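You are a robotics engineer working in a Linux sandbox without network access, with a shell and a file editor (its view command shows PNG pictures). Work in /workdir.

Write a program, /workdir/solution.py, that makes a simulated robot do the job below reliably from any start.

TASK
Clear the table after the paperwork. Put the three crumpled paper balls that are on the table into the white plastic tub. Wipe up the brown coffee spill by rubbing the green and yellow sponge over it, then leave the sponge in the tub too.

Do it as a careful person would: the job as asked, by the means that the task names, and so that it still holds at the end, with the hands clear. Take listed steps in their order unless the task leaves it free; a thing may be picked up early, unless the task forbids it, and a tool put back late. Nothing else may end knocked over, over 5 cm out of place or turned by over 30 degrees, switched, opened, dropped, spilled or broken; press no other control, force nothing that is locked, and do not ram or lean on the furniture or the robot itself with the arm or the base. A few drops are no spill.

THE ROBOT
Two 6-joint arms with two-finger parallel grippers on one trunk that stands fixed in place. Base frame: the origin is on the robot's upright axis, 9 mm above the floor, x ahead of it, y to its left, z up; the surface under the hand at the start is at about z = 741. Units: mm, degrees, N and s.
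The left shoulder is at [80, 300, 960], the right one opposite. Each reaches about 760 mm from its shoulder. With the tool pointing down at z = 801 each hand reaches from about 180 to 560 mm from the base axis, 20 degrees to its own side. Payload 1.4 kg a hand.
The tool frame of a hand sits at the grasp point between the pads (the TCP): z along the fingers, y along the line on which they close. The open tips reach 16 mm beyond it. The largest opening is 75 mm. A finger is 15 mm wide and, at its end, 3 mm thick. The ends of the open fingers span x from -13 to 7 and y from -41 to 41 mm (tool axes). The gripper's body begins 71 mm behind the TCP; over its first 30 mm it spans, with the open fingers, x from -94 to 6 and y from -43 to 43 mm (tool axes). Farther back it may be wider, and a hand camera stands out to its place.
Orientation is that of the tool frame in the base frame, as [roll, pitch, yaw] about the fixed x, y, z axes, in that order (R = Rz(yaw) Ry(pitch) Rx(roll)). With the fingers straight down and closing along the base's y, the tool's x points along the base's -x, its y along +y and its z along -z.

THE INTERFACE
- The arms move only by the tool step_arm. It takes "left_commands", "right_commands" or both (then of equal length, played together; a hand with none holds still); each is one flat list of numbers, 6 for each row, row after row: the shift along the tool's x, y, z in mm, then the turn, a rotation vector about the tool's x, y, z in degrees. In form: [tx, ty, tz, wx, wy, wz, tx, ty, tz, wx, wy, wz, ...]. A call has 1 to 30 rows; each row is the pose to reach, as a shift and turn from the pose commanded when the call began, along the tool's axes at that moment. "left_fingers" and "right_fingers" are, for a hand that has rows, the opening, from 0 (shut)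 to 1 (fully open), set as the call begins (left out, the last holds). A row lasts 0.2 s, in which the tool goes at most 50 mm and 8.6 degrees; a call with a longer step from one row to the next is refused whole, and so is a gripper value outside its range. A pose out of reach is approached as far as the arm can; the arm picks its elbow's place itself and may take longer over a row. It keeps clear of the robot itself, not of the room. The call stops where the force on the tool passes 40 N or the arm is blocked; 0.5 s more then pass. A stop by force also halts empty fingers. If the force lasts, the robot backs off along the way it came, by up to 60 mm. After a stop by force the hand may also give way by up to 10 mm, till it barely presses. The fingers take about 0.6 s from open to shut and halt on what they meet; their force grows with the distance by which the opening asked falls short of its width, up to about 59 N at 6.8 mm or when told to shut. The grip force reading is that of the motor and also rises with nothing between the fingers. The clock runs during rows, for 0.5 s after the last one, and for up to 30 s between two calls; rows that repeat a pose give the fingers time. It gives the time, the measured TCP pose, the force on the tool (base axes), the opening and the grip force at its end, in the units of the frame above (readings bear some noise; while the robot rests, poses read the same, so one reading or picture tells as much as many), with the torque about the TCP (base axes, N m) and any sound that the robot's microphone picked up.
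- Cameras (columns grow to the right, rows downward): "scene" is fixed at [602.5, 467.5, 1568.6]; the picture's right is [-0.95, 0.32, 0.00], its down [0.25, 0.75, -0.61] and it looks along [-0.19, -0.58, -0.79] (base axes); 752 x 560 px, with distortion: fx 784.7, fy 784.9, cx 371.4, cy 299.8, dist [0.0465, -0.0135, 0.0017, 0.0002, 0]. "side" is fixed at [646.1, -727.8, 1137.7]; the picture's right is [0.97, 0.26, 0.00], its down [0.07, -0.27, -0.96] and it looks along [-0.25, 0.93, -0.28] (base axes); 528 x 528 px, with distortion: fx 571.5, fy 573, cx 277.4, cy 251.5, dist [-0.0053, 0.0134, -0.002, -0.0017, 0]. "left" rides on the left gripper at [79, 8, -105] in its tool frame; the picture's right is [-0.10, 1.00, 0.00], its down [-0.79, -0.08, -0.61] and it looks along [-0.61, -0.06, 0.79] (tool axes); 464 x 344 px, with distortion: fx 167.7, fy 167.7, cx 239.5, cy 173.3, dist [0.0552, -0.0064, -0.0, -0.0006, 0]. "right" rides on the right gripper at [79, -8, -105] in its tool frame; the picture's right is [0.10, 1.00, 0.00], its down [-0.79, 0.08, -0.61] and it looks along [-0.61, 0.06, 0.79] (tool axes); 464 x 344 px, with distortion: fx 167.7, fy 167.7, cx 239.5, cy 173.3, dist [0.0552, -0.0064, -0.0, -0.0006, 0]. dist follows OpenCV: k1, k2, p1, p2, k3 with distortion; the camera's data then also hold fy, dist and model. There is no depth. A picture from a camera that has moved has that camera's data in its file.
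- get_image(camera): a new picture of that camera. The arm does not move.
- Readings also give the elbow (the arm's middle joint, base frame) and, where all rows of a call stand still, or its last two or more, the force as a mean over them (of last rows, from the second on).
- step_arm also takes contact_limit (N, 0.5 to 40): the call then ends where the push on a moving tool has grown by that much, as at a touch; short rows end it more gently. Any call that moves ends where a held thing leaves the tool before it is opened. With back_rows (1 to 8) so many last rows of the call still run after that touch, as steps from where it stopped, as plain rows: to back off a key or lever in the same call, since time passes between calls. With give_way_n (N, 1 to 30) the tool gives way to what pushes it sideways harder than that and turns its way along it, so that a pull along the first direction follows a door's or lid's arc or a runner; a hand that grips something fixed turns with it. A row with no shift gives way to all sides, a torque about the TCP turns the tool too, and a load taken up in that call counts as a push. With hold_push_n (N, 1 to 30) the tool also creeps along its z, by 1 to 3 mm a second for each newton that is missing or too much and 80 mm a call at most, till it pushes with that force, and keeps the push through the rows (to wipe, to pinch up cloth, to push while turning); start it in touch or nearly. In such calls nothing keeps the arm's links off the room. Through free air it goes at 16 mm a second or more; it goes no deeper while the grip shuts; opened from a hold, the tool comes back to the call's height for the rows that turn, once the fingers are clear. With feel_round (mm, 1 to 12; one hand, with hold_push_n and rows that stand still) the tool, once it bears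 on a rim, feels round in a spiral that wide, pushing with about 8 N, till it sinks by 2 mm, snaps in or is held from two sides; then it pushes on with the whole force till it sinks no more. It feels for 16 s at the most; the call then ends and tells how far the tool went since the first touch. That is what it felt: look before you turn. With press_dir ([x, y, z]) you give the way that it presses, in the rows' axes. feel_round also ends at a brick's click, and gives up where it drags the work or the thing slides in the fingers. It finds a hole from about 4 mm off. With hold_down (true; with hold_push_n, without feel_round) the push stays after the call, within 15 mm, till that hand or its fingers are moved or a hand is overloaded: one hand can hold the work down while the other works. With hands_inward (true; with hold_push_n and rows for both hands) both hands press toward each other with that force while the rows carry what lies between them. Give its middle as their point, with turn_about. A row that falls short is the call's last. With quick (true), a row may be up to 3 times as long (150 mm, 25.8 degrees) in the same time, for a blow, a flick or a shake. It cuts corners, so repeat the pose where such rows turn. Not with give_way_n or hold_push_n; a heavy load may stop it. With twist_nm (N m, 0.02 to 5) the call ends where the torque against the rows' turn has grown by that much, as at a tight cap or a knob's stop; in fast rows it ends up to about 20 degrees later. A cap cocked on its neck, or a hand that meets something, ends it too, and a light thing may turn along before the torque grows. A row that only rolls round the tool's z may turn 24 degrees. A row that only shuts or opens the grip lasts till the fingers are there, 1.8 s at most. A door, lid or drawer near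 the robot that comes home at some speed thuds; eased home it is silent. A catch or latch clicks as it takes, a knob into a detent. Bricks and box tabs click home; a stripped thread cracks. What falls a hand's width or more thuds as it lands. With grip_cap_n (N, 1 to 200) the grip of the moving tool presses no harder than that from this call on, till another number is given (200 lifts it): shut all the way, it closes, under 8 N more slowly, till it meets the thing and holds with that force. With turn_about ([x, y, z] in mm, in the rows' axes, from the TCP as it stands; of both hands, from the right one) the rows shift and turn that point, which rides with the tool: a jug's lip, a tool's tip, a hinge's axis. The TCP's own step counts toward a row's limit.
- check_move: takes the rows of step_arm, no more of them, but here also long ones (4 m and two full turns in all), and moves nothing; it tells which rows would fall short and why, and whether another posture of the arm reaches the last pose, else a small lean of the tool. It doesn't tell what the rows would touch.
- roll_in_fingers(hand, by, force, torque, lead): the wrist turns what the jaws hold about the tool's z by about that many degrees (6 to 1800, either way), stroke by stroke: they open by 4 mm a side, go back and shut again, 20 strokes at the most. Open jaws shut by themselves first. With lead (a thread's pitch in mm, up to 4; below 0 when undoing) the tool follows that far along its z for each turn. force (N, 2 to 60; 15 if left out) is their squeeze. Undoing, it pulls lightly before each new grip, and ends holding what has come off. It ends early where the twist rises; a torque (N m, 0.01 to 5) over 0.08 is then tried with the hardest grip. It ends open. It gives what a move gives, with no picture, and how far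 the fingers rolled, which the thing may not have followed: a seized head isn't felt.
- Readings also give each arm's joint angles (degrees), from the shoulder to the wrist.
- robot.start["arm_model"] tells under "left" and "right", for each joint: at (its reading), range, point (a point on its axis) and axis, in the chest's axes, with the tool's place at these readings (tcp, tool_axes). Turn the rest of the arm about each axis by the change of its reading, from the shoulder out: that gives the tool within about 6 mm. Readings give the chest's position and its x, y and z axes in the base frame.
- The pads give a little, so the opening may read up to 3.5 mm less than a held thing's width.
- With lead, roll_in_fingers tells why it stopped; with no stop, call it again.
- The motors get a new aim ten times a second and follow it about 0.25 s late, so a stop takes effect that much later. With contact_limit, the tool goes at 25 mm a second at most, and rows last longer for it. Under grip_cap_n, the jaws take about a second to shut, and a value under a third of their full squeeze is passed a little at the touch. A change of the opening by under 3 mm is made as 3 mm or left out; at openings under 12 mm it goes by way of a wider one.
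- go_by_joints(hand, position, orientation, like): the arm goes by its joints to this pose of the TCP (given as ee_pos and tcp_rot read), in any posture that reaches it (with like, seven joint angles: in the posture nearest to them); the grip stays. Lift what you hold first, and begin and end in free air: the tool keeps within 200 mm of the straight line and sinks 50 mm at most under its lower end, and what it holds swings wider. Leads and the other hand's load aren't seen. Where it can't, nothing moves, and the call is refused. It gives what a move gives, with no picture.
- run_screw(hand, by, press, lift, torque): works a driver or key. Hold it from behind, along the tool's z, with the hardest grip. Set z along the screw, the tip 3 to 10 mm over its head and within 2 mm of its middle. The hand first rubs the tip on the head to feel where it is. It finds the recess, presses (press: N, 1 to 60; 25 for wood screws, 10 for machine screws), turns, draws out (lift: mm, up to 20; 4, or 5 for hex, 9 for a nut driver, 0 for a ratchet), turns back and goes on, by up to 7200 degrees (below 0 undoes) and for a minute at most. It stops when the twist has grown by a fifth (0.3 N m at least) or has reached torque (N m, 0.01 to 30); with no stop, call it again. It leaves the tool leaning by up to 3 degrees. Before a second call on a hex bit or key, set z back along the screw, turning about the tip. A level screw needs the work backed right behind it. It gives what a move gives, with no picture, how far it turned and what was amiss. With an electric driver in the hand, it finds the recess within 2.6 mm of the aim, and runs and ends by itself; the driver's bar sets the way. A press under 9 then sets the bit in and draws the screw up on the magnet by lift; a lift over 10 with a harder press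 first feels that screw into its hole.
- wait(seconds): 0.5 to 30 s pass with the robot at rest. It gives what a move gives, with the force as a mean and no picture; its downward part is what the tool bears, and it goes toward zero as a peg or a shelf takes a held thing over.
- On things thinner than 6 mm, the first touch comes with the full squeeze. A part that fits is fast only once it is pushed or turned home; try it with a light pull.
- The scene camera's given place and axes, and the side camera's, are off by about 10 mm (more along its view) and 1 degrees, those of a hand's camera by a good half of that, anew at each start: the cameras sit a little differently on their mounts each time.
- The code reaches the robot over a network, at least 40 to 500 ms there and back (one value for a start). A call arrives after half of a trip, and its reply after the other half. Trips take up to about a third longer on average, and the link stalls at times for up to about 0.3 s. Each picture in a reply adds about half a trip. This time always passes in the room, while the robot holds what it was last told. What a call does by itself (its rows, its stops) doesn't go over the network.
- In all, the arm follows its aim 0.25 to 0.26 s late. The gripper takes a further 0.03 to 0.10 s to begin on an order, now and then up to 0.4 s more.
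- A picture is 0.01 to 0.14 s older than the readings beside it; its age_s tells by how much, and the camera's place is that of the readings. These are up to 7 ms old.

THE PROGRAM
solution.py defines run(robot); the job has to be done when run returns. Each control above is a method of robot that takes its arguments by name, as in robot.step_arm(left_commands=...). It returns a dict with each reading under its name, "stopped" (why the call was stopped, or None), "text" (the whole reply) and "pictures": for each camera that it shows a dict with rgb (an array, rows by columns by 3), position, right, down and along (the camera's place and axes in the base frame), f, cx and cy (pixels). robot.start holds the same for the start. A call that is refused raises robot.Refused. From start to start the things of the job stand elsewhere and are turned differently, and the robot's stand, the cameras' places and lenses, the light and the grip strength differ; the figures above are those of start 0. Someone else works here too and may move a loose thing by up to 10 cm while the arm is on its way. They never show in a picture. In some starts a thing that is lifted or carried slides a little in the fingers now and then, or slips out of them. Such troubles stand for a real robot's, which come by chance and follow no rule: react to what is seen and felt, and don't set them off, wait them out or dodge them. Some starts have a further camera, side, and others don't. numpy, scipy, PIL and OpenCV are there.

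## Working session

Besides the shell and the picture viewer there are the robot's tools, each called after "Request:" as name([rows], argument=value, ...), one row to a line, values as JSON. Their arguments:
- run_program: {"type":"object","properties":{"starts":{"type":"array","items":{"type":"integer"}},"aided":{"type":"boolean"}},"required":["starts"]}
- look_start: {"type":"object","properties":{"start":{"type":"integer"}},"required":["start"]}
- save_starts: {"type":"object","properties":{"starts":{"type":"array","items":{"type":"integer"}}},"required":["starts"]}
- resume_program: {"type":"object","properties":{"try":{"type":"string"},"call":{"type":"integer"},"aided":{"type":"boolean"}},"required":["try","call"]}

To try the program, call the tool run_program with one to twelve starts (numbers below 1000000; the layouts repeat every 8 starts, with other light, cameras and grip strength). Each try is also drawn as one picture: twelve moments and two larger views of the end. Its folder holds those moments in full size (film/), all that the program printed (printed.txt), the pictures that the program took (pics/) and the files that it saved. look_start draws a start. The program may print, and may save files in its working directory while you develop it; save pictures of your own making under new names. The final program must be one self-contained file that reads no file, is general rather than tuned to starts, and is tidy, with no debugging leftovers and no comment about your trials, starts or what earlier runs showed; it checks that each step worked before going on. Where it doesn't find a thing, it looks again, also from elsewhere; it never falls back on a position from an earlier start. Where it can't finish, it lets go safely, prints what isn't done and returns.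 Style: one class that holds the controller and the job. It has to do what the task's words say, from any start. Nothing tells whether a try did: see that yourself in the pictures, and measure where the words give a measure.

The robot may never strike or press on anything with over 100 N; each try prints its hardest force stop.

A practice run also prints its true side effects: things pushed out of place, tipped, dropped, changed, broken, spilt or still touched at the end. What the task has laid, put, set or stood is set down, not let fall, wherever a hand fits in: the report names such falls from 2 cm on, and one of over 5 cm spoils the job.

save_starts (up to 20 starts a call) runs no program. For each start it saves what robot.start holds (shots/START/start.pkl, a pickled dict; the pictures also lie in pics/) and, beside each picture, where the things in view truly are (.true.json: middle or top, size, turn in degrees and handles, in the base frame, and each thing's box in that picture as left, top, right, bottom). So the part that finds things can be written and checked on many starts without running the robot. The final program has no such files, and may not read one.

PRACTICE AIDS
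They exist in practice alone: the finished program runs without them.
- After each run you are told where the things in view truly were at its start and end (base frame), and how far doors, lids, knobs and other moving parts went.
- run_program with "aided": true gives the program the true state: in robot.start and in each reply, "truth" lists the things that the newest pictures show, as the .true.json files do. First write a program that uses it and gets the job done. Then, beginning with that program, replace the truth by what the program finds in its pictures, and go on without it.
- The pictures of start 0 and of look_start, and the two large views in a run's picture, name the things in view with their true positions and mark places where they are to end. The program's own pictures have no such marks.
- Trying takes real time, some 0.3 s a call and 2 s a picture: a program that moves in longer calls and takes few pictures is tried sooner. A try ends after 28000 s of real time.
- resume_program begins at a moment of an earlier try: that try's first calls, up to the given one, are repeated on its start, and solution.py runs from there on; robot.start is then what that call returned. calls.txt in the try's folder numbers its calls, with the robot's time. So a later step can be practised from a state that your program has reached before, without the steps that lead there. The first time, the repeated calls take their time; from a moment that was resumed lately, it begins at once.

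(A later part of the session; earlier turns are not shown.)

View /workdir/v/a.png

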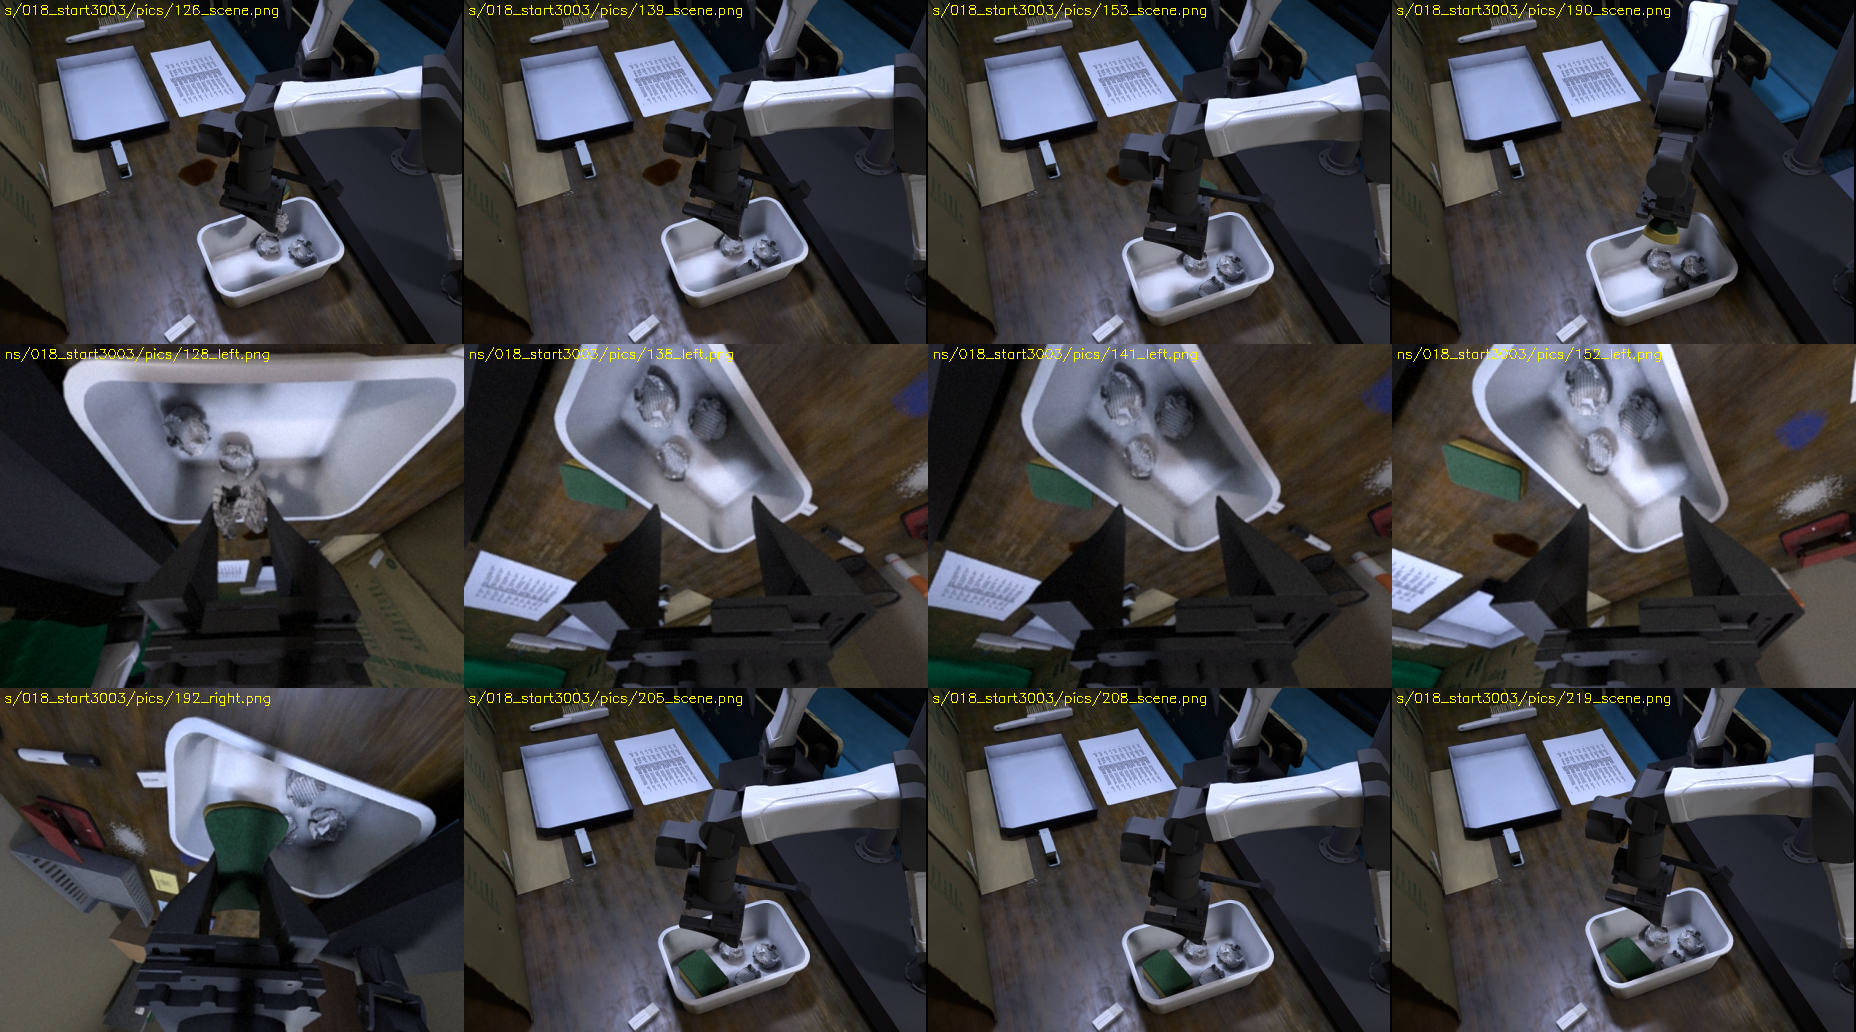

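Request:
run_program(starts=[41722,88315,120964,253377,390418,467731,512845,640206,733519,858440,901283,977650], aided=false)

```text
start 41722: the program ran to its end; ended at 545 s after 211 calls; force stops 0; side effects: none; picture: runs/019_start41722/film.png
truly, at the start (base frame, mm): paper ball middle [590.0, -141.0, 775.0], turned 120.0 degrees; white tub middle [413.0, 119.0, 805.0], turned -174.0 degrees; paper ball middle [628.0, 84.0, 776.0], turned -92.0 degrees; paper ball middle [634.0, 6.0, 775.0], turned -98.0 degrees; sponge middle [349.0, -172.0, 771.0]; loose job slip middle [494.0, 489.0, 756.0], its own corners [[454.0, 539.0, 755.0], [461.0, 434.0, 755.0], [535.0, 439.0, 755.0], [528.0, 544.0, 755.0]], 100% lying open; eraser middle [613.0, 205.0, 761.0], turned -154.0 degrees; stapler arm middle [671.0, -280.0, 795.0], turned to -0.0 degrees (shut 0.0, open 5.0); staple carrier middle [671.0, -281.0, 783.0], turned to -0.0 degrees (shut 0.0, open 10.0); staple magazine middle [669.0, -264.0, 779.0], slid to 0.0 (shut 0.0, open 60.0); stapler middle [671.0, -281.0, 763.0], turned -175.0 degrees; slip pad middle [596.0, 530.0, 759.0], turned -79.0 degrees; third printed page middle [391.0, -611.0, 755.0], its own corners [[482.0, -424.0, 755.0], [267.0, -444.0, 755.0], [300.0, -798.0, 759.0], [515.0, -778.0, 757.0]], 100% lying open; second printed page middle [393.0, -612.0, 756.0], its own corners [[486.0, -426.0, 756.0], [271.0, -444.0, 756.0], [300.0, -798.0, 759.0], [515.0, -781.0, 757.0]], 100% lying open; rubber stamp middle [466.0, 617.0, 794.0], turned -94.0 degrees; first printed page middle [392.0, -614.0, 756.0], its own corners [[484.0, -427.0, 756.0], [269.0, -446.0, 756.0], [300.0, -800.0, 760.0], [515.0, -782.0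, 758.0]], 100% lying open
truly, at the end (base frame, mm): paper ball middle [317.0, 116.0, 778.0], turned 97.0 degrees; white tub middle [404.0, 119.0, 805.0], turned -177.0 degrees; paper ball middle [379.0, 151.0, 779.0], turned -117.0 degrees; paper ball middle [378.0, 82.0, 778.0], turned -77.0 degrees; sponge middle [474.0, 131.0, 774.0]
truly, parts that move: stapler arm turns from 0 (shut) to 5 (open) degrees: -0 at the start, -0 to -0 on the way, -0 at the end; staple carrier turns from 0 (shut) to 10 (open) degrees: -0 at the start, -0 to -0 on the way, -0 at the end; staple magazine slides from 0 (shut) to 60 (open) mm: 0 at the start, 0 to 0 on the way, 0 at the end; punch lever turns from 0 (shut) to 17 (open) degrees: -0 at the start, -0 to -0 on the way, -0 at the end; punch pins slides from 0 (shut) to 9 (open) mm: -0 at the start, -0 to -0 on the way, -0 at the end
The desk is cleared.

start 88315: the program ran to its end; ended at 459 s after 191 calls; force stops 0; side effects: none; picture: runs/019_start88315/film.png
truly, at the start (base frame, mm): paper ball middle [674.0, -147.0, 768.0], turned -117.0 degrees; white tub middle [347.0, 87.0, 798.0], turned -178.0 degrees; paper ball middle [455.0, -85.0, 769.0], turned -16.0 degrees; paper ball middle [690.0, -24.0, 768.0], turned 67.0 degrees; sponge middle [264.0, -83.0, 764.0]; stapler arm middle [578.0, -328.0, 788.0], turned to -0.0 degrees (shut 0.0, open 5.0); loose job slip middle [452.0, 451.0, 749.0], its own corners [[415.0, 504.0, 748.0], [415.0, 399.0, 748.0], [489.0, 399.0, 748.0], [489.0, 504.0, 748.0]], 100% lying open; staple carrier middle [578.0, -328.0, 776.0], turned to -0.0 degrees (shut 0.0, open 10.0); staple magazine middle [578.0, -312.0, 772.0], slid to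 0.0 (shut 0.0, open 60.0); stapler middle [578.0, -329.0, 756.0], turned -178.0 degrees; eraser middle [552.0, 160.0, 754.0], turned -158.0 degrees; slip pad middle [556.0, 485.0, 752.0], turned -83.0 degrees; rubber stamp middle [432.0, 581.0, 787.0], turned -98.0 degrees; marker pen middle [711.0, 190.0, 757.0], turned -163.0 degrees; cardboard tray middle [562.0, -604.0, 773.0], turned -178.0 degrees; punch lever middle [756.0, 351.0, 803.0], turned to -0.0 degrees (shut 0.0, open 17.0)
truly, at the end (base frame, mm): paper ball middle [331.0, 52.0, 771.0], turned -37.0 degrees; white tub middle [350.0, 91.0, 798.0], turned -179.0 degrees; paper ball middle [263.0, 87.0, 772.0], turned -23.0 degrees; paper ball middle [307.0, 105.0, 778.0], turned -39.0 degrees; sponge middle [402.0, 110.0, 767.0]; third printed page middle [278.0, -640.0, 748.0], its own corners [[381.0, -459.0, 748.0], [165.0, -465.0, 748.0], [175.0, -821.0, 752.0], [390.0, -815.0, 750.0]], 100% lying open; first printed page middle [279.0, -643.0, 749.0], its own corners [[383.0, -463.0, 749.0], [167.0, -467.0, 749.0], [175.0, -823.0, 753.0], [391.0, -818.0, 751.0]], 100% lying open; second printed page middle [280.0, -642.0, 749.0], its own corners [[385.0, -462.0, 749.0], [169.0, -466.0, 749.0], [175.0, -821.0, 752.0], [391.0, -818.0, 750.0]], 100% lying open
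truly, parts that move: stapler arm turns from 0 (shut) to 5 (open) degrees: -0 at the start, -0 to -0 on the way, -0 at the end; staple carrier turns from 0 (shut) to 10 (open) degrees: -0 at the start, -0 to -0 on the way, -0 at the end; staple magazine slides from 0 (shut) to 60 (open) mm: 0 at the start, 0 to 0 on the way, 0 at the end; punch lever turns from 0 (shut) to 17 (open) degrees: -0 at the start, -0 to -0 on the way, -0 at the end; punch pins slides from 0 (shut) to 9 (open) mm: -0 at the start, -0 to -0 on the way, -0 at the end
The desk is cleared.

start 120964: the program ran to its end; ended at 412 s after 177 calls; force stops 0; side effects: none; picture: runs/019_start120964/film.png
truly, at the start (base frame, mm): paper ball middle [316.0, -602.0, 763.0], turned 66.0 degrees; white tub middle [440.0, -201.0, 793.0], turned 141.0 degrees; paper ball middle [388.0, -433.0, 764.0], turned -2.0 degrees; paper ball middle [680.0, -457.0, 763.0], turned 121.0 degrees; sponge middle [228.0, -294.0, 759.0]; stapler arm middle [341.0, -665.0, 783.0], turned to -0.0 degrees (shut 0.0, open 5.0); staple carrier middle [340.0, -666.0, 771.0], turned to -0.0 degrees (shut 0.0, open 10.0); staple magazine middle [351.0, -653.0, 767.0], slid to 0.0 (shut 0.0, open 60.0); stapler middle [340.0, -666.0, 751.0], turned 140.0 degrees; cardboard tray middle [146.0, -863.0, 768.0], turned 141.0 degrees; second printed page middle [-90.0, -705.0, 744.0], its own corners [[107.0, -639.0, 744.0], [-58.0, -499.0, 744.0], [-288.0, -771.0, 747.0], [-123.0, -911.0, 745.0]], 100% lying open; third printed page middle [-91.0, -702.0, 743.0], its own corners [[105.0, -634.0, 743.0], [-61.0, -496.0, 743.0], [-288.0, -771.0, 747.0], [-122.0, -908.0, 745.0]], 100% lying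 open; first printed page middle [-92.0, -705.0, 744.0], its own corners [[105.0, -638.0, 744.0], [-61.0, -500.0, 744.0], [-289.0, -773.0, 748.0], [-123.0, -911.0, 746.0]], 100% lying open
truly, at the end (base frame, mm): paper ball middle [400.0, -215.0, 766.0], turned -178.0 degrees; white tub middle [440.0, -200.0, 793.0], turned 141.0 degrees; paper ball middle [381.0, -150.0, 767.0], turned -18.0 degrees; paper ball middle [449.0, -193.0, 766.0], turned 112.0 degrees; sponge middle [491.0, -215.0, 784.0]; third printed page middle [-91.0, -702.0, 743.0], its own corners [[105.0, -634.0, 743.0], [-61.0, -496.0, 743.0], [-288.0, -771.0, 747.0], [-122.0, -908.0, 745.0]], 100% lying open; second printed page middle [-90.0, -705.0, 744.0], its own corners [[107.0, -639.0, 744.0], [-58.0, -499.0, 744.0], [-288.0, -771.0, 747.0], [-123.0, -911.0, 745.0]], 100% lying open; first printed page middle [-92.0, -705.0, 744.0], its own corners [[105.0, -638.0, 744.0], [-61.0, -500.0, 744.0], [-289.0, -773.0, 748.0], [-123.0, -911.0, 746.0]], 100% lying open
truly, parts that move: stapler arm turns from 0 (shut) to 5 (open) degrees: -0 at the start, -0 to -0 on the way, -0 at the end; staple carrier turns from 0 (shut) to 10 (open) degrees: -0 at the start, -0 to -0 on the way, -0 at the end; staple magazine slides from 0 (shut) to 60 (open) mm: 0 at the start, 0 to 0 on the way, 0 at the end; punch lever turns from 0 (shut) to 17 (open) degrees: -0 at the start, -0 to -0 on the way, -0 at the end; punch pins slides from 0 (shut) to 9 (open) mm: -0 at the start, -0 to -0 on the way, -0 at the end
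The desk is cleared.

start 253377: the program ran to its end; ended at 601 s after 323 calls; force stops 0; side effects: sponge was laid on the spill, not wiped over it; picture: runs/019_start253377/film.png
truly, at the start (base frame, mm): paper ball middle [459.0, -466.0, 773.0], turned -58.0 degrees; white tub middle [462.0, -106.0, 803.0], turned 142.0 degrees; paper ball middle [422.0, -396.0, 774.0], turned 139.0 degrees; paper ball middle [689.0, -362.0, 773.0], turned 102.0 degrees; sponge middle [389.0, -259.0, 769.0]; staple magazine middle [379.0, -559.0, 777.0], slid to 0.0 (shut 0.0, open 60.0); stapler arm middle [369.0, -572.0, 793.0], turned to -0.0 degrees (shut 0.0, open 5.0); staple carrier middle [369.0, -572.0, 781.0], turned to -0.0 degrees (shut 0.0, open 10.0); stapler middle [368.0, -573.0, 761.0], turned 141.0 degrees; eraser middle [665.0, -184.0, 759.0], turned 162.0 degrees; marker pen middle [806.0, -264.0, 762.0], turned 157.0 degrees; loose job slip middle [778.0, 103.0, 753.0], its own corners [[784.0, 167.0, 753.0], [716.0, 87.0, 753.0], [772.0, 39.0, 753.0], [840.0, 119.0, 753.0]], 100% lying open
truly, at the end (base frame, mm): paper ball middle [413.0, -113.0, 776.0], turned -62.0 degrees; white tub middle [462.0, -106.0, 803.0], turned 142.0 degrees; paper ball middle [407.0, -53.0, 776.0], turned 156.0 degrees; paper ball middle [457.0, -135.0, 776.0], turned 93.0 degrees; sponge middle [508.0, -129.0, 789.0]; third printed page middle [-62.0, -615.0, 753.0], its own corners [[133.0, -544.0, 753.0], [-35.0, -408.0, 753.0], [-258.0, -686.0, 756.0], [-90.0, -821.0, 754.0]], 100% lying open; second printed page middle [-61.0, -617.0, 753.0], its own corners [[135.0, -548.0, 753.0], [-32.0, -411.0, 753.0], [-258.0, -686.0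, 757.0], [-91.0, -823.0, 755.0]], 100% lying open; first printed page middle [-63.0, -618.0, 754.0], its own corners [[133.0, -548.0, 754.0], [-34.0, -411.0, 754.0], [-259.0, -688.0, 757.0], [-92.0, -824.0, 755.0]], 100% lying open; stapler arm middle [369.0, -572.0, 793.0], turned to -0.0 degrees (shut 0.0, open 5.0); staple carrier middle [369.0, -572.0, 781.0], turned to -0.0 degrees (shut 0.0, open 10.0); cardboard tray middle [177.0, -772.0, 778.0], turned 142.0 degrees; staple magazine middle [379.0, -559.0, 777.0], slid to 0.0 (shut 0.0, open 60.0); stapler middle [368.0, -573.0, 761.0], turned 141.0 degrees
truly, parts that move: staple magazine slides from 0 (shut) to 60 (open) mm: 0 at the start, 0 to 0 on the way, 0 at the end; stapler arm turns from 0 (shut) to 5 (open) degrees: -0 at the start, -0 to -0 on the way, -0 at the end; staple carrier turns from 0 (shut) to 10 (open) degrees: -0 at the start, -0 to -0 on the way, -0 at the end; punch lever turns from 0 (shut) to 17 (open) degrees: -0 at the start, -0 to -0 on the way, -0 at the end; punch pins slides from 0 (shut) to 9 (open) mm: -0 at the start, -0 to -0 on the way, -0 at the end
Not done: the coffee wiped up

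start 390418: the program ran to its end; ended at 424 s after 180 calls; force stops 0; side effects: none; picture: runs/019_start390418/film.png
truly, at the start (base frame, mm): paper ball middle [530.0, -46.0, 771.0], turned 120.0 degrees; white tub middle [354.0, 214.0, 801.0], turned -174.0 degrees; paper ball middle [569.0, 178.0, 771.0], turned -92.0 degrees; paper ball middle [574.0, 101.0, 770.0], turned -98.0 degrees; sponge middle [289.0, -77.0, 767.0]; eraser middle [554.0, 299.0, 756.0], turned -154.0 degrees; stapler arm middle [611.0, -185.0, 790.0], turned to -0.0 degrees (shut 0.0, open 5.0); third printed page middle [331.0, -516.0, 751.0], its own corners [[422.0, -329.0, 751.0], [207.0, -349.0, 751.0], [240.0, -703.0, 754.0], [455.0, -684.0, 752.0]], 100% lying open; second printed page middle [333.0, -518.0, 751.0], its own corners [[427.0, -332.0, 751.0], [211.0, -349.0, 751.0], [240.0, -704.0, 755.0], [456.0, -686.0, 753.0]], 100% lying open; staple carrier middle [611.0, -186.0, 778.0], turned to -0.0 degrees (shut 0.0, open 10.0); first printed page middle [333.0, -519.0, 751.0], its own corners [[425.0, -332.0, 751.0], [210.0, -351.0, 751.0], [240.0, -706.0, 755.0], [456.0, -687.0, 753.0]], 100% lying open; stapler middle [611.0, -186.0, 759.0], turned -175.0 degrees; staple magazine middle [609.0, -169.0, 775.0], slid to 0.0 (shut 0.0, open 60.0); cardboard tray middle [612.0, -462.0, 775.0], turned -174.0 degrees; loose job slip middle [435.0, 584.0, 751.0], its own corners [[394.0, 634.0, 751.0], [401.0, 529.0, 751.0], [475.0, 534.0, 751.0], [468.0, 639.0, 751.0]], 100% lying open; marker pen middle [710.0, 340.0, 760.0], turned -159.0 degrees
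truly, at the end (base frame, mm): paper ball middle [332.0, 242.0, 774.0], turned 76.0 degrees; white tub middle [353.0, 209.0, 801.0], turned -173.0 degrees; paper ball middle [330.0, 182.0, 774.0], turned -28.0 degrees; paper ball middle [266.0, 202.0, 774.0], turned -97.0 degrees; sponge middle [418.0, 221.0, 770.0]; third printed page middle [331.0, -516.0, 751.0], its own corners [[422.0, -329.0, 751.0], [207.0, -349.0, 751.0], [240.0, -703.0, 754.0], [455.0, -684.0, 752.0]], 100% lying open; first printed page middle [333.0, -519.0, 751.0], its own corners [[425.0, -332.0, 751.0], [210.0, -351.0, 751.0], [240.0, -706.0, 755.0], [456.0, -687.0, 753.0]], 100% lying open; second printed page middle [333.0, -518.0, 751.0], its own corners [[427.0, -332.0, 751.0], [211.0, -349.0, 751.0], [240.0, -704.0, 755.0], [456.0, -686.0, 753.0]], 100% lying open
truly, parts that move: stapler arm turns from 0 (shut) to 5 (open) degrees: -0 at the start, -0 to -0 on the way, -0 at the end; staple carrier turns from 0 (shut) to 10 (open) degrees: -0 at the start, -0 to -0 on the way, -0 at the end; staple magazine slides from 0 (shut) to 60 (open) mm: 0 at the start, 0 to 0 on the way, 0 at the end; punch lever turns from 0 (shut) to 17 (open) degrees: -0 at the start, -0 to -0 on the way, -0 at the end; punch pins slides from 0 (shut) to 9 (open) mm: -0 at the start, -0 to -0 on the way, -0 at the end
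The desk is cleared.

start 467731: the program ran to its end; ended at 560 s after 228 calls; force stops 0; side effects: none; picture: runs/019_start467731/film.png
truly, at the start (base frame, mm): paper ball middle [674.0, -147.0, 765.0], turned -117.0 degrees; white tub middle [347.0, 87.0, 795.0], turned -178.0 degrees; paper ball middle [455.0, -85.0, 765.0], turned -16.0 degrees; paper ball middle [690.0, -24.0, 764.0], turned 67.0 degrees; sponge middle [264.0, -83.0, 761.0]; stapler arm middle [578.0, -328.0, 784.0], turned to -0.0 degrees (shut 0.0, open 5.0); loose job slip middle [452.0, 451.0, 745.0], its own corners [[415.0, 504.0, 745.0], [415.0, 399.0, 745.0], [489.0, 399.0, 745.0], [489.0, 504.0, 745.0]], 100% lying open; staple carrier middle [578.0, -328.0, 772.0], turned to -0.0 degrees (shut 0.0, open 10.0); staple magazine middle [578.0, -312.0, 769.0], slid to 0.0 (shut 0.0, open 60.0); stapler middle [578.0, -329.0, 753.0], turned -178.0 degrees; eraser middle [552.0, 160.0, 750.0], turned -158.0 degrees; slip pad middle [556.0, 485.0, 749.0], turned -83.0 degrees; rubber stamp middle [432.0, 581.0, 784.0], turned -98.0 degrees; marker pen middle [711.0, 190.0, 754.0], turned -163.0 degrees; cardboard tray middle [562.0, -604.0, 769.0], turned -178.0 degrees; punch lever middle [756.0, 351.0, 800.0], turned to -0.0 degrees (shut 0.0, open 17.0)
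truly, at the end (base frame, mm): paper ball middle [329.0, 51.0, 768.0], turned -45.0 degrees; white tub middle [350.0, 90.0, 795.0], turned -179.0 degrees; paper ball middle [270.0, 84.0, 768.0], turned -36.0 degrees; paper ball middle [324.0, 128.0, 767.0], turned -28.0 degrees; sponge middle [398.0, 100.0, 764.0]; third printed page middle [278.0, -640.0, 745.0], its own corners [[381.0, -459.0, 745.0], [165.0, -465.0, 745.0], [175.0, -821.0, 748.0], [390.0, -815.0, 746.0]], 100% lying open; first printed page middle [279.0, -643.0, 745.0], its own corners [[383.0, -463.0, 745.0], [167.0, -467.0, 745.0], [175.0, -823.0, 749.0], [391.0, -818.0, 747.0]], 100% lying open; second printed page middle [280.0, -642.0, 745.0], its own corners [[385.0, -462.0, 745.0], [169.0, -466.0, 745.0], [175.0, -821.0, 749.0], [391.0, -818.0, 747.0]], 100% lying open
truly, parts that move: stapler arm turns from 0 (shut) to 5 (open) degrees: -0 at the start, -0 to -0 on the way, -0 at the end; staple carrier turns from 0 (shut) to 10 (open) degrees: -0 at the start, -0 to -0 on the way, -0 at the end; staple magazine slides from 0 (shut) to 60 (open) mm: 0 at the start, 0 to 0 on the way, 0 at the end; punch lever turns from 0 (shut) to 17 (open) degrees: -0 at the start, -0 to -0 on the way, -0 at the end; punch pins slides from 0 (shut) to 9 (open) mm: -0 at the start, -0 to -0 on the way, -0 at the end
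The desk is cleared.

start 512845: the program ran to its end; ended at 371 s after 167 calls; force stops 0; side effects: none; picture: runs/019_start512845/film.png
truly, at the start (base frame, mm): paper ball middle [532.0, -83.0, 780.0], turned -138.0 degrees; white tub middle [378.0, 158.0, 809.0], turned -177.0 degrees; paper ball middle [485.0, 26.0, 780.0], turned -110.0 degrees; paper ball middle [620.0, 168.0, 779.0], turned -175.0 degrees; sponge middle [289.0, -42.0, 776.0]; eraser middle [582.0, 234.0, 765.0], turned -157.0 degrees; stapler arm middle [616.0, -253.0, 799.0], turned to -0.0 degrees (shut 0.0, open 5.0); staple carrier middle [616.0, -253.0, 787.0], turned to -0.0 degrees (shut 0.0, open 10.0); staple magazine middle [615.0, -237.0, 783.0], slid to 0.0 (shut 0.0, open 60.0); stapler middle [616.0, -254.0, 767.0], turned -177.0 degrees; loose job slip middle [476.0, 524.0, 760.0], its own corners [[438.0, 576.0, 759.0], [440.0, 471.0, 759.0], [514.0, 472.0, 759.0], [512.0, 577.0, 760.0]], 100% lying open; third printed page middle [321.0, -570.0, 759.0], its own corners [[421.0, -388.0, 759.0], [205.0, -397.0, 759.0], [221.0, -753.0, 763.0], [437.0, -743.0, 761.0]], 100% lying open; second printed page middle [323.0, -572.0, 760.0], its own corners [[425.0, -390.0, 760.0], [209.0, -397.0, 760.0], [222.0, -753.0, 763.0], [437.0, -746.0, 761.0]], 100% lying open; first printed page middle [322.0, -573.0, 760.0], its own corners [[423.0, -391.0, 760.0], [207.0, -399.0, 760.0], [222.0, -755.0, 764.0], [437.0, -746.0, 762.0]], 100% lying open; cardboard tray middle [605.0, -529.0, 784.0], turned -177.0 degrees; slip pad middle [580.0, 559.0, 763.0], turned -82.0 degrees
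truly, at the end (base frame, mm): paper ball middle [355.0, 132.0, 783.0], turned -98.0 degrees; white tub middle [378.0, 158.0, 809.0], turned -177.0 degrees; paper ball middle [292.0, 151.0, 783.0], turned -24.0 degrees; paper ball middle [362.0, 194.0, 782.0], turned 152.0 degrees; sponge middle [434.0, 157.0, 779.0]; third printed page middle [321.0, -570.0, 759.0], its own corners [[421.0, -388.0, 759.0], [205.0, -397.0, 759.0], [221.0, -753.0, 763.0], [437.0, -743.0, 761.0]], 100% lying open; first printed page middle [322.0, -573.0, 760.0], its own corners [[423.0, -391.0, 760.0], [207.0, -399.0, 760.0], [222.0, -755.0, 764.0], [437.0, -746.0, 762.0]], 100% lying open; second printed page middle [323.0, -572.0, 760.0], its own corners [[425.0, -390.0, 760.0], [209.0, -397.0, 760.0], [222.0, -753.0, 763.0], [437.0, -746.0, 761.0]], 100% lying open
truly, parts that move: stapler arm turns from 0 (shut) to 5 (open) degrees: -0 at the start, -0 to -0 on the way, -0 at the end; staple carrier turns from 0 (shut) to 10 (open) degrees: -0 at the start, -0 to -0 on the way, -0 at the end; staple magazine slides from 0 (shut) to 60 (open) mm: 0 at the start, 0 to 0 on the way, 0 at the end; punch lever turns from 0 (shut) to 17 (open) degrees: -0 at the start, -0 to -0 on the way, -0 at the end; punch pins slides from 0 (shut) to 9 (open) mm: -0 at the start, -0 to -0 on the way, -0 at the end
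The desk is cleared.

start 640206: the program ran to its end; ended at 604 s after 241 calls; force stops 0; side effects: none; picture: runs/019_start640206/film.png
truly, at the start (base frame, mm): paper ball middle [662.0, -24.0, 774.0], turned 160.0 degrees; white tub middle [433.0, 224.0, 803.0], turned -177.0 degrees; paper ball middle [713.0, 71.0, 774.0], turned -124.0 degrees; paper ball middle [538.0, 78.0, 773.0], turned 145.0 degrees; sponge middle [403.0, 40.0, 770.0]; third printed page middle [379.0, -505.0, 753.0], its own corners [[478.0, -322.0, 753.0], [262.0, -332.0, 753.0], [280.0, -688.0, 757.0], [495.0, -677.0, 755.0]], 100% lying open; second printed page middle [381.0, -506.0, 754.0], its own corners [[482.0, -324.0, 754.0], [267.0, -332.0, 754.0], [280.0, -688.0, 757.0], [496.0, -680.0, 755.0]], 100% lying open; first printed page middle [380.0, -507.0, 754.0], its own corners [[481.0, -325.0, 754.0], [265.0, -334.0, 754.0], [280.0, -690.0, 758.0], [496.0, -680.0, 756.0]], 100% lying open; eraser middle [637.0, 301.0, 759.0], turned -157.0 degrees; stapler arm middle [673.0, -186.0, 793.0], turned to -0.0 degrees (shut 0.0, open 5.0); staple carrier middle [673.0, -187.0, 781.0], turned to -0.0 degrees (shut 0.0, open 10.0); stapler middle [673.0, -187.0, 761.0], turned -177.0 degrees; staple magazine middle [672.0, -170.0, 777.0], slid to 0.0 (shut 0.0, open 60.0); cardboard tray middle [662.0, -463.0, 778.0], turned -177.0 degrees; loose job slip middle [530.0, 590.0, 754.0], its own corners [[492.0, 642.0, 753.0], [494.0, 537.0, 753.0], [568.0, 538.0, 753.0], [566.0, 643.0, 754.0]], 100% lying open; marker pen middle [795.0, 335.0, 762.0], turned -162.0 degrees
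truly, at the end (base frame, mm): paper ball middle [662.0, -24.0, 774.0], turned 160.0 degrees; white tub middle [433.0, 224.0, 803.0], turned -177.0 degrees; paper ball middle [402.0, 259.0, 777.0], turned -165.0 degrees; paper ball middle [353.0, 218.0, 776.0], turned -74.0 degrees; sponge middle [502.0, 230.0, 773.0]; third printed page middle [379.0, -505.0, 753.0], its own corners [[478.0, -322.0, 753.0], [262.0, -332.0, 753.0], [280.0, -688.0, 757.0], [495.0, -677.0, 755.0]], 100% lying open; first printed page middle [380.0, -507.0, 754.0], its own corners [[481.0, -325.0, 754.0], [265.0, -334.0, 754.0], [280.0, -690.0, 758.0], [496.0, -680.0, 756.0]], 100% lying open
truly, parts that move: stapler arm turns from 0 (shut) to 5 (open) degrees: -0 at the start, -0 to -0 on the way, -0 at the end; staple carrier turns from 0 (shut) to 10 (open) degrees: -0 at the start, -0 to -0 on the way, -0 at the end; staple magazine slides from 0 (shut) to 60 (open) mm: 0 at the start, 0 to 0 on the way, 0 at the end; punch lever turns from 0 (shut) to 17 (open) degrees: -0 at the start, -0 to -0 on the way, -0 at the end; punch pins slides from 0 (shut) to 9 (open) mm: -0 at the start, -0 to -0 on the way, -0 at the end
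Not done: the three paper balls in the tub

start 733519: the program ran to its end; ended at 430 s after 206 calls; force stops 0; side effects: none; picture: runs/019_start733519/film.png
truly, at the start (base frame, mm): paper ball middle [671.0, -72.0, 779.0], turned 173.0 degrees; white tub middle [393.0, 151.0, 808.0], turned -174.0 degrees; paper ball middle [668.0, 15.0, 779.0], turned -98.0 degrees; paper ball middle [736.0, 98.0, 778.0], turned -162.0 degrees; sponge middle [486.0, -20.0, 775.0]; eraser middle [592.0, 239.0, 764.0], turned -154.0 degrees; loose job slip middle [471.0, 522.0, 759.0], its own corners [[430.0, 572.0, 759.0], [438.0, 467.0, 759.0], [512.0, 473.0, 759.0], [504.0, 577.0, 759.0]], 100% lying open; stapler arm middle [654.0, -245.0, 798.0], turned to -0.0 degrees (shut 0.0, open 5.0); staple carrier middle [654.0, -246.0, 786.0], turned to -0.0 degrees (shut 0.0, open 10.0); staple magazine middle [652.0, -230.0, 782.0], slid to 0.0 (shut 0.0, open 60.0); stapler middle [654.0, -247.0, 766.0], turned -174.0 degrees; third printed page middle [376.0, -579.0, 759.0], its own corners [[466.0, -391.0, 759.0], [251.0, -413.0, 759.0], [287.0, -767.0, 762.0], [502.0, -745.0, 760.0]], 100% lying open; second printed page middle [379.0, -580.0, 759.0], its own corners [[471.0, -393.0, 759.0], [255.0, -413.0, 759.0], [287.0, -767.0, 762.0], [502.0, -748.0, 761.0]], 100% lying open; first printed page middle [378.0, -581.0, 759.0], its own corners [[469.0, -394.0, 759.0], [254.0, -414.0, 759.0], [288.0, -769.0, 763.0], [503.0, -748.0, 761.0]], 100% lying open; slip pad middle [573.0, 563.0, 762.0], turned -79.0 degrees; cardboard tray middle [657.0, -522.0, 783.0], turned -174.0 degrees
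truly, at the end (base frame, mm): paper ball middle [308.0, 140.0, 782.0], turned -161.0 degrees; white tub middle [394.0, 154.0, 808.0], turned -173.0 degrees; paper ball middle [342.0, 185.0, 781.0], turned -46.0 degrees; paper ball middle [394.0, 185.0, 782.0], turned 169.0 degrees; sponge middle [432.0, 143.0, 799.0]; third printed page middle [376.0, -579.0, 759.0], its own corners [[466.0, -391.0, 759.0], [251.0, -413.0, 759.0], [287.0, -767.0, 762.0], [502.0, -745.0, 760.0]], 100% lying open; first printed page middle [378.0, -581.0, 759.0], its own corners [[469.0, -394.0, 759.0], [254.0, -414.0, 759.0], [288.0, -769.0, 763.0], [503.0, -748.0, 761.0]], 100% lying open; second printed page middle [379.0, -580.0, 759.0], its own corners [[471.0, -393.0, 759.0], [255.0, -413.0, 759.0], [287.0, -767.0, 762.0], [502.0, -748.0, 761.0]], 100% lying open
truly, parts that move: stapler arm turns from 0 (shut) to 5 (open) degrees: -0 at the start, -0 to -0 on the way, -0 at the end; staple carrier turns from 0 (shut) to 10 (open) degrees: -0 at the start, -0 to -0 on the way, -0 at the end; staple magazine slides from 0 (shut) to 60 (open) mm: 0 at the start, 0 to 0 on the way, 0 at the end; punch lever turns from 0 (shut) to 17 (open) degrees: -0 at the start, -0 to -0 on the way, -0 at the end; punch pins slides from 0 (shut) to 9 (open) mm: -0 at the start, -0 to -0 on the way, -0 at the end
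The desk is cleared.

start 858440: the program ran to its end; ended at 429 s after 166 calls; force stops 0; side effects: none; picture: runs/019_start858440/film.png
truly, at the start (base frame, mm): paper ball middle [610.0, -200.0, 763.0], turned -171.0 degrees; white tub middle [460.0, 64.0, 793.0], turned -176.0 degrees; paper ball middle [565.0, -95.0, 763.0], turned -83.0 degrees; paper ball middle [715.0, 25.0, 763.0], turned -58.0 degrees; sponge middle [425.0, -96.0, 759.0]; loose job slip middle [552.0, 431.0, 743.0], its own corners [[514.0, 482.0, 743.0], [517.0, 377.0, 743.0], [591.0, 380.0, 743.0], [587.0, 485.0, 743.0]], 100% lying open; rubber stamp middle [528.0, 560.0, 782.0], turned -96.0 degrees; stapler arm middle [704.0, -343.0, 783.0], turned to -0.0 degrees (shut 0.0, open 5.0); staple magazine middle [703.0, -327.0, 767.0], slid to 0.0 (shut 0.0, open 60.0); staple carrier middle [704.0, -344.0, 771.0], turned to -0.0 degrees (shut 0.0, open 10.0); eraser middle [662.0, 143.0, 748.0], turned -156.0 degrees; slip pad middle [655.0, 468.0, 747.0], turned -81.0 degrees; stapler middle [704.0, -344.0, 751.0], turned -177.0 degrees; third printed page middle [414.0, -665.0, 743.0], its own corners [[511.0, -481.0, 743.0], [295.0, -494.0, 743.0], [317.0, -849.0, 746.0], [532.0, -836.0, 744.0]], 100% lying open; second printed page middle [416.0, -667.0, 743.0], its own corners [[515.0, -483.0, 743.0], [299.0, -494.0, 743.0], [317.0, -850.0, 747.0], [533.0, -839.0, 745.0]], 100% lying open; first printed page middle [415.0, -668.0, 744.0], its own corners [[513.0, -484.0, 743.0], [298.0, -496.0, 743.0], [317.0, -851.0, 747.0], [533.0, -840.0, 745.0]], 100% lying open
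truly, at the end (base frame, mm): paper ball middle [426.0, 22.0, 766.0], turned -94.0 degrees; white tub middle [455.0, 58.0, 793.0], turned -177.0 degrees; paper ball middle [367.0, 48.0, 766.0], turned -94.0 degrees; paper ball middle [444.0, 70.0, 769.0], turned -128.0 degrees; sponge middle [520.0, 61.0, 762.0]
truly, parts that move: stapler arm turns from 0 (shut) to 5 (open) degrees: -0 at the start, -0 to -0 on the way, -0 at the end; staple magazine slides from 0 (shut) to 60 (open) mm: 0 at the start, 0 to 0 on the way, 0 at the end; staple carrier turns from 0 (shut) to 10 (open) degrees: -0 at the start, -0 to -0 on the way, -0 at the end; punch lever turns from 0 (shut) to 17 (open) degrees: -0 at the start, -0 to -0 on the way, -0 at the end; punch pins slides from 0 (shut) to 9 (open) mm: -0 at the start, -0 to -0 on the way, -0 at the end
The desk is cleared.

start 901283: the program ran to its end; ended at 422 s after 191 calls; force stops 0; side effects: none; picture: runs/019_start901283/film.png
truly, at the start (base frame, mm): paper ball middle [674.0, -147.0, 770.0], turned -117.0 degrees; white tub middle [347.0, 87.0, 800.0], turned -178.0 degrees; paper ball middle [455.0, -85.0, 771.0], turned -16.0 degrees; paper ball middle [690.0, -24.0, 770.0], turned 67.0 degrees; sponge middle [264.0, -83.0, 766.0]; stapler arm middle [578.0, -328.0, 790.0], turned to -0.0 degrees (shut 0.0, open 5.0); loose job slip middle [452.0, 451.0, 751.0], its own corners [[415.0, 504.0, 750.0], [415.0, 399.0, 750.0], [489.0, 399.0, 750.0], [489.0, 504.0, 750.0]], 100% lying open; staple carrier middle [578.0, -328.0, 778.0], turned to -0.0 degrees (shut 0.0, open 10.0); staple magazine middle [578.0, -312.0, 774.0], slid to 0.0 (shut 0.0, open 60.0);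 stapler middle [578.0, -329.0, 758.0], turned -178.0 degrees; eraser middle [552.0, 160.0, 756.0], turned -158.0 degrees; slip pad middle [556.0, 485.0, 754.0], turned -83.0 degrees; rubber stamp middle [432.0, 581.0, 789.0], turned -98.0 degrees; marker pen middle [711.0, 190.0, 759.0], turned -163.0 degrees; cardboard tray middle [562.0, -604.0, 775.0], turned -178.0 degrees; punch lever middle [756.0, 351.0, 805.0], turned to -0.0 degrees (shut 0.0, open 17.0)
truly, at the end (base frame, mm): paper ball middle [329.0, 52.0, 773.0], turned -45.0 degrees; white tub middle [351.0, 90.0, 800.0], turned -179.0 degrees; paper ball middle [266.0, 86.0, 773.0], turned -44.0 degrees; paper ball middle [324.0, 96.0, 779.0], turned -6.0 degrees; sponge middle [403.0, 104.0, 769.0]; third printed page middle [278.0, -640.0, 750.0], its own corners [[381.0, -459.0, 750.0], [165.0, -465.0, 750.0], [175.0, -821.0, 754.0], [390.0, -815.0, 752.0]], 100% lying open; first printed page middle [279.0, -643.0, 751.0], its own corners [[383.0, -463.0, 751.0], [167.0, -467.0, 751.0], [175.0, -823.0, 755.0], [391.0, -818.0, 753.0]], 100% lying open; second printed page middle [280.0, -642.0, 751.0], its own corners [[385.0, -462.0, 751.0], [169.0, -466.0, 751.0], [175.0, -821.0, 754.0], [391.0, -818.0, 752.0]], 100% lying open
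truly, parts that move: stapler arm turns from 0 (shut) to 5 (open) degrees: -0 at the start, -0 to -0 on the way, -0 at the end; staple carrier turns from 0 (shut) to 10 (open) degrees: -0 at the start, -0 to -0 on the way, -0 at the end; staple magazine slides from 0 (shut) to 60 (open) mm: 0 at the start, 0 to 0 on the way, 0 at the end; punch lever turns from 0 (shut) to 17 (open) degrees: -0 at the start, -0 to -0 on the way, -0 at the end; punch pins slides from 0 (shut) to 9 (open) mm: -0 at the start, -0 to -0 on the way, -0 at the end
The desk is cleared.

start 977650: the program ran to its end; ended at 485 s after 181 calls; force stops 0; side effects: none; picture: runs/019_start977650/film.png
truly, at the start (base frame, mm): paper ball middle [530.0, -46.0, 769.0], turned 120.0 degrees; white tub middle [354.0, 214.0, 798.0], turned -174.0 degrees; paper ball middle [569.0, 178.0, 769.0], turned -92.0 degrees; paper ball middle [574.0, 101.0, 768.0], turned -98.0 degrees; sponge middle [289.0, -77.0, 765.0]; eraser middle [554.0, 299.0, 754.0], turned -154.0 degrees; stapler arm middle [611.0, -185.0, 788.0], turned to -0.0 degrees (shut 0.0, open 5.0); staple carrier middle [611.0, -186.0, 776.0], turned to -0.0 degrees (shut 0.0, open 10.0); third printed page middle [331.0, -516.0, 749.0], its own corners [[422.0, -329.0, 749.0], [207.0, -349.0, 749.0], [240.0, -703.0, 752.0], [455.0, -684.0, 750.0]], 100% lying open; second printed page middle [333.0, -518.0, 749.0], its own corners [[427.0, -332.0, 749.0], [211.0, -349.0, 749.0], [240.0, -704.0, 752.0], [456.0, -686.0, 751.0]], 100% lying open; first printed page middle [333.0, -519.0, 749.0], its own corners [[425.0, -332.0, 749.0], [210.0, -351.0, 749.0], [240.0, -706.0, 753.0], [456.0, -687.0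, 751.0]], 100% lying open; staple magazine middle [609.0, -169.0, 772.0], slid to 0.0 (shut 0.0, open 60.0); stapler middle [611.0, -186.0, 756.0], turned -175.0 degrees; cardboard tray middle [612.0, -462.0, 773.0], turned -174.0 degrees; loose job slip middle [435.0, 584.0, 749.0], its own corners [[394.0, 634.0, 749.0], [401.0, 529.0, 749.0], [475.0, 534.0, 749.0], [468.0, 639.0, 749.0]], 100% lying open; marker pen middle [710.0, 340.0, 758.0], turned -159.0 degrees
truly, at the end (base frame, mm): paper ball middle [334.0, 247.0, 772.0], turned 65.0 degrees; white tub middle [354.0, 213.0, 799.0], turned -174.0 degrees; paper ball middle [336.0, 175.0, 772.0], turned 16.0 degrees; paper ball middle [267.0, 205.0, 772.0], turned -109.0 degrees; sponge middle [409.0, 226.0, 768.0]; third printed page middle [331.0, -516.0, 749.0], its own corners [[422.0, -329.0, 749.0], [207.0, -349.0, 749.0], [240.0, -703.0, 752.0], [455.0, -684.0, 750.0]], 100% lying open; first printed page middle [333.0, -519.0, 749.0], its own corners [[425.0, -332.0, 749.0], [210.0, -351.0, 749.0], [240.0, -706.0, 753.0], [456.0, -687.0, 751.0]], 100% lying open; second printed page middle [333.0, -518.0, 749.0], its own corners [[427.0, -332.0, 749.0], [211.0, -349.0, 749.0], [240.0, -704.0, 752.0], [456.0, -686.0, 751.0]], 100% lying open
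truly, parts that move: stapler arm turns from 0 (shut) to 5 (open) degrees: -0 at the start, -0 to -0 on the way, -0 at the end; staple carrier turns from 0 (shut) to 10 (open) degrees: -0 at the start, -0 to -0 on the way, -0 at the end; staple magazine slides from 0 (shut) to 60 (open) mm: 0 at the start, 0 to 0 on the way, 0 at the end; punch lever turns from 0 (shut) to 17 (open) degrees: -0 at the start, -0 to -0 on the way, -0 at the end; punch pins slides from 0 (shut) to 9 (open) mm: -0 at the start, -0 to -0 on the way, -0 at the end
The desk is cleared.
```

```bash
cd /workdir; cat > seq <<'E'
#!/bin/bash
for r in runs/$1*; do echo -n "${r#*start} "; ls $r/pics/*.png | xargs -n1 basename | grep -v '^000' | sed 's/.png//; s/_left/L/; s/_right/R/; s/[0-9]*_scene/s/; s/[0-9]*_side/d/' | tail -n +${2:-14} | tr '\n' ' ' | sed 's/ s/s/g'; echo; done
E
chmod +x seq; ./seq 019; sed -n '120,200p' runs/019_start253377/calls.txt | sed 's/ s step_arm//; s/ s get_image/ img/' | tr '\n' ';'
```

```text
120964 042R 048Rs 052R 064Rs 067Rs 078Rs 082R 094Rs 097Rs 107Rs 111R 122Rs 125Rs 135Rs 138Rs 142R 165R 167R 177Rs 181R 191Rs 194Rs 203Rs 
253377 042R 048Rs 053R 064Rs 067Rs 078Rs 082R 093Rs 096Rs 106Rs 110R 121Rs 124Rs 134Rs 137Rs 141R 160Rs 164R 182Rs 186R 204Rs 208R 225Rs 229R 246Rs 250R 267Rs 271R 288Rs 292R 309Rs 313R 330Rs 334R 343Rs 346Rs 355Rs 
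390418 042R 048L d 053L 064L d 067L d 078L d 083L 093L d 097L d 107L d 112L 122L d 126L d 136L d 142R d 147R 168R 170R 184L d 189L 198L d 202L d 211L d 
41722 042R 049Rs 053R 065Rs 068Rs 079Rs 083R 094Rs 097Rs 111Ls 115L 118Ls 122L 134Ls 145Ls 148Ls 152L 162Ls 165Ls 174Ls 180Rs 184R 205R 207R 210Rs 213Rs 225Ls 228Ls 238Ls 
467731 043R 049Rs 053R 065Rs 068Rs 079Rs 083R 094Rs 097Rs 111Ls 115L 126Ls 129Ls 139Ls 142Ls 153Ls 160Rs 164Rs d 180L 182L 184L 189R 191R 193R 199Rs 203R 224R 226R 228Rs 231Rs 243Ls 246Ls 256Ls 
512845 042R 049Ls 054L 065Ls 068Ls 082Rs 086R 097Rs 100Rs 113Ls 117L 127Ls 130Ls 140Ls 147Rs 151R 173R 175R 177Rs 180Rs 192Ls 
640206 042R 048Ls 053L 065Ls 068Ls 079Ls 082Ls 086L 097Ls 100Ls 110Lss d 116L 118L 120L 125R 127R 129R 136Ls 139Lss d 145L 147L 149L 154R 156R 158R 164Rs 169Lss d 175L 177L 179L 184R 186R 188R 194Rs 199Ls 204Rs 208R 229R 231R 245Ls 249L 259Ls 262Ls 271Ls 
733519 042R 049Rs 053R 065Rs 068Rs 079Rs 083R 094Rss d 103L 105L 107L 112R 114R 116R 122Ls 126L 129Ls 134L 144Ls 147Ls 157Ls 161L 171Ls 174Ls 183Ls 189Rs 193R 214R 216R 218Rs 222Rs 234Ls 
858440 043R 050Rs 054R 066Rs 069Rs 080Rs 084R 095Rs 098Rs 108Rs 112R 126Rs 129Rs 142Ls 148Rs 152R 174R 176R 178Rs 181Rs 193Ls 
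88315 042R 048Rs 052R 064Rs 067Rs 078Rs 082R 093Rs 096Rs 110Ls 114L 125Ls 128Ls 138Ls 141Ls 152Ls 159Rs 163R 185R 187R 189Rs 192Rs 204Ls 207Ls 217Ls 
901283 043R 049Rs 053R 065Rs 068Rs 079Rs 083R 094Rs 097Rs 112Ls 116L 126Ls 129Ls 139Ls 142Ls 153Ls 160Rs 164R 184R 187R 189Rs 192Rs 204Ls 207Ls 218Ls 
977650 044R 050Ls 054L 066Ls 069Ls 080Ls 084L 095Ls 098Ls 108Ls 112L 123Ls 126Ls 136Ls 142Rs 146R 168R 170R 184Ls 188L 198Ls 201Ls 210Ls 
120 235.4;121 236.4;122 238.0;123 239.0;124 244.2;125 246.2;126 248.0;127 249.8;128 252.0;129 254.0;130 255.8;131 257.8;132 259.6;133 261.0;134 265.9;135 266.0 img;136 266.1 img;137 270.8;138 273.0;139 273.1 img;140 274.4;141 275.4;142 276.8;143 278.0;144 283.0;145 285.0;146 286.8;147 288.5;148 290.5;149 292.5;150 294.1;151 295.9;152 297.9;153 299.3;154 302.9;155 303.0 img;156 303.1 img;157 307.3;158 309.5;159 309.6 img;160 310.8;161 311.8;162 313.2;163 314.4;164 320.0;165 322.0;166 323.8;167 325.0;168 327.2;169 329.1;170 330.9;171 332.7;172 334.5;173 335.9;174 340.1;175 340.1 img;176 340.3 img;177 344.5;178 346.7;179 346.8 img;180 348.0;181 349.0;182 350.6;183 351.6;184 356.6;185 358.6;186 360.4;187 362.1;188 364.3;189 366.3;190 367.9;191 369.7;192 371.5;193 372.9;194 376.8;195 376.8 img;196 376.9 img;197 380.9;198 383.1;199 383.1 img;200 384.4;
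```

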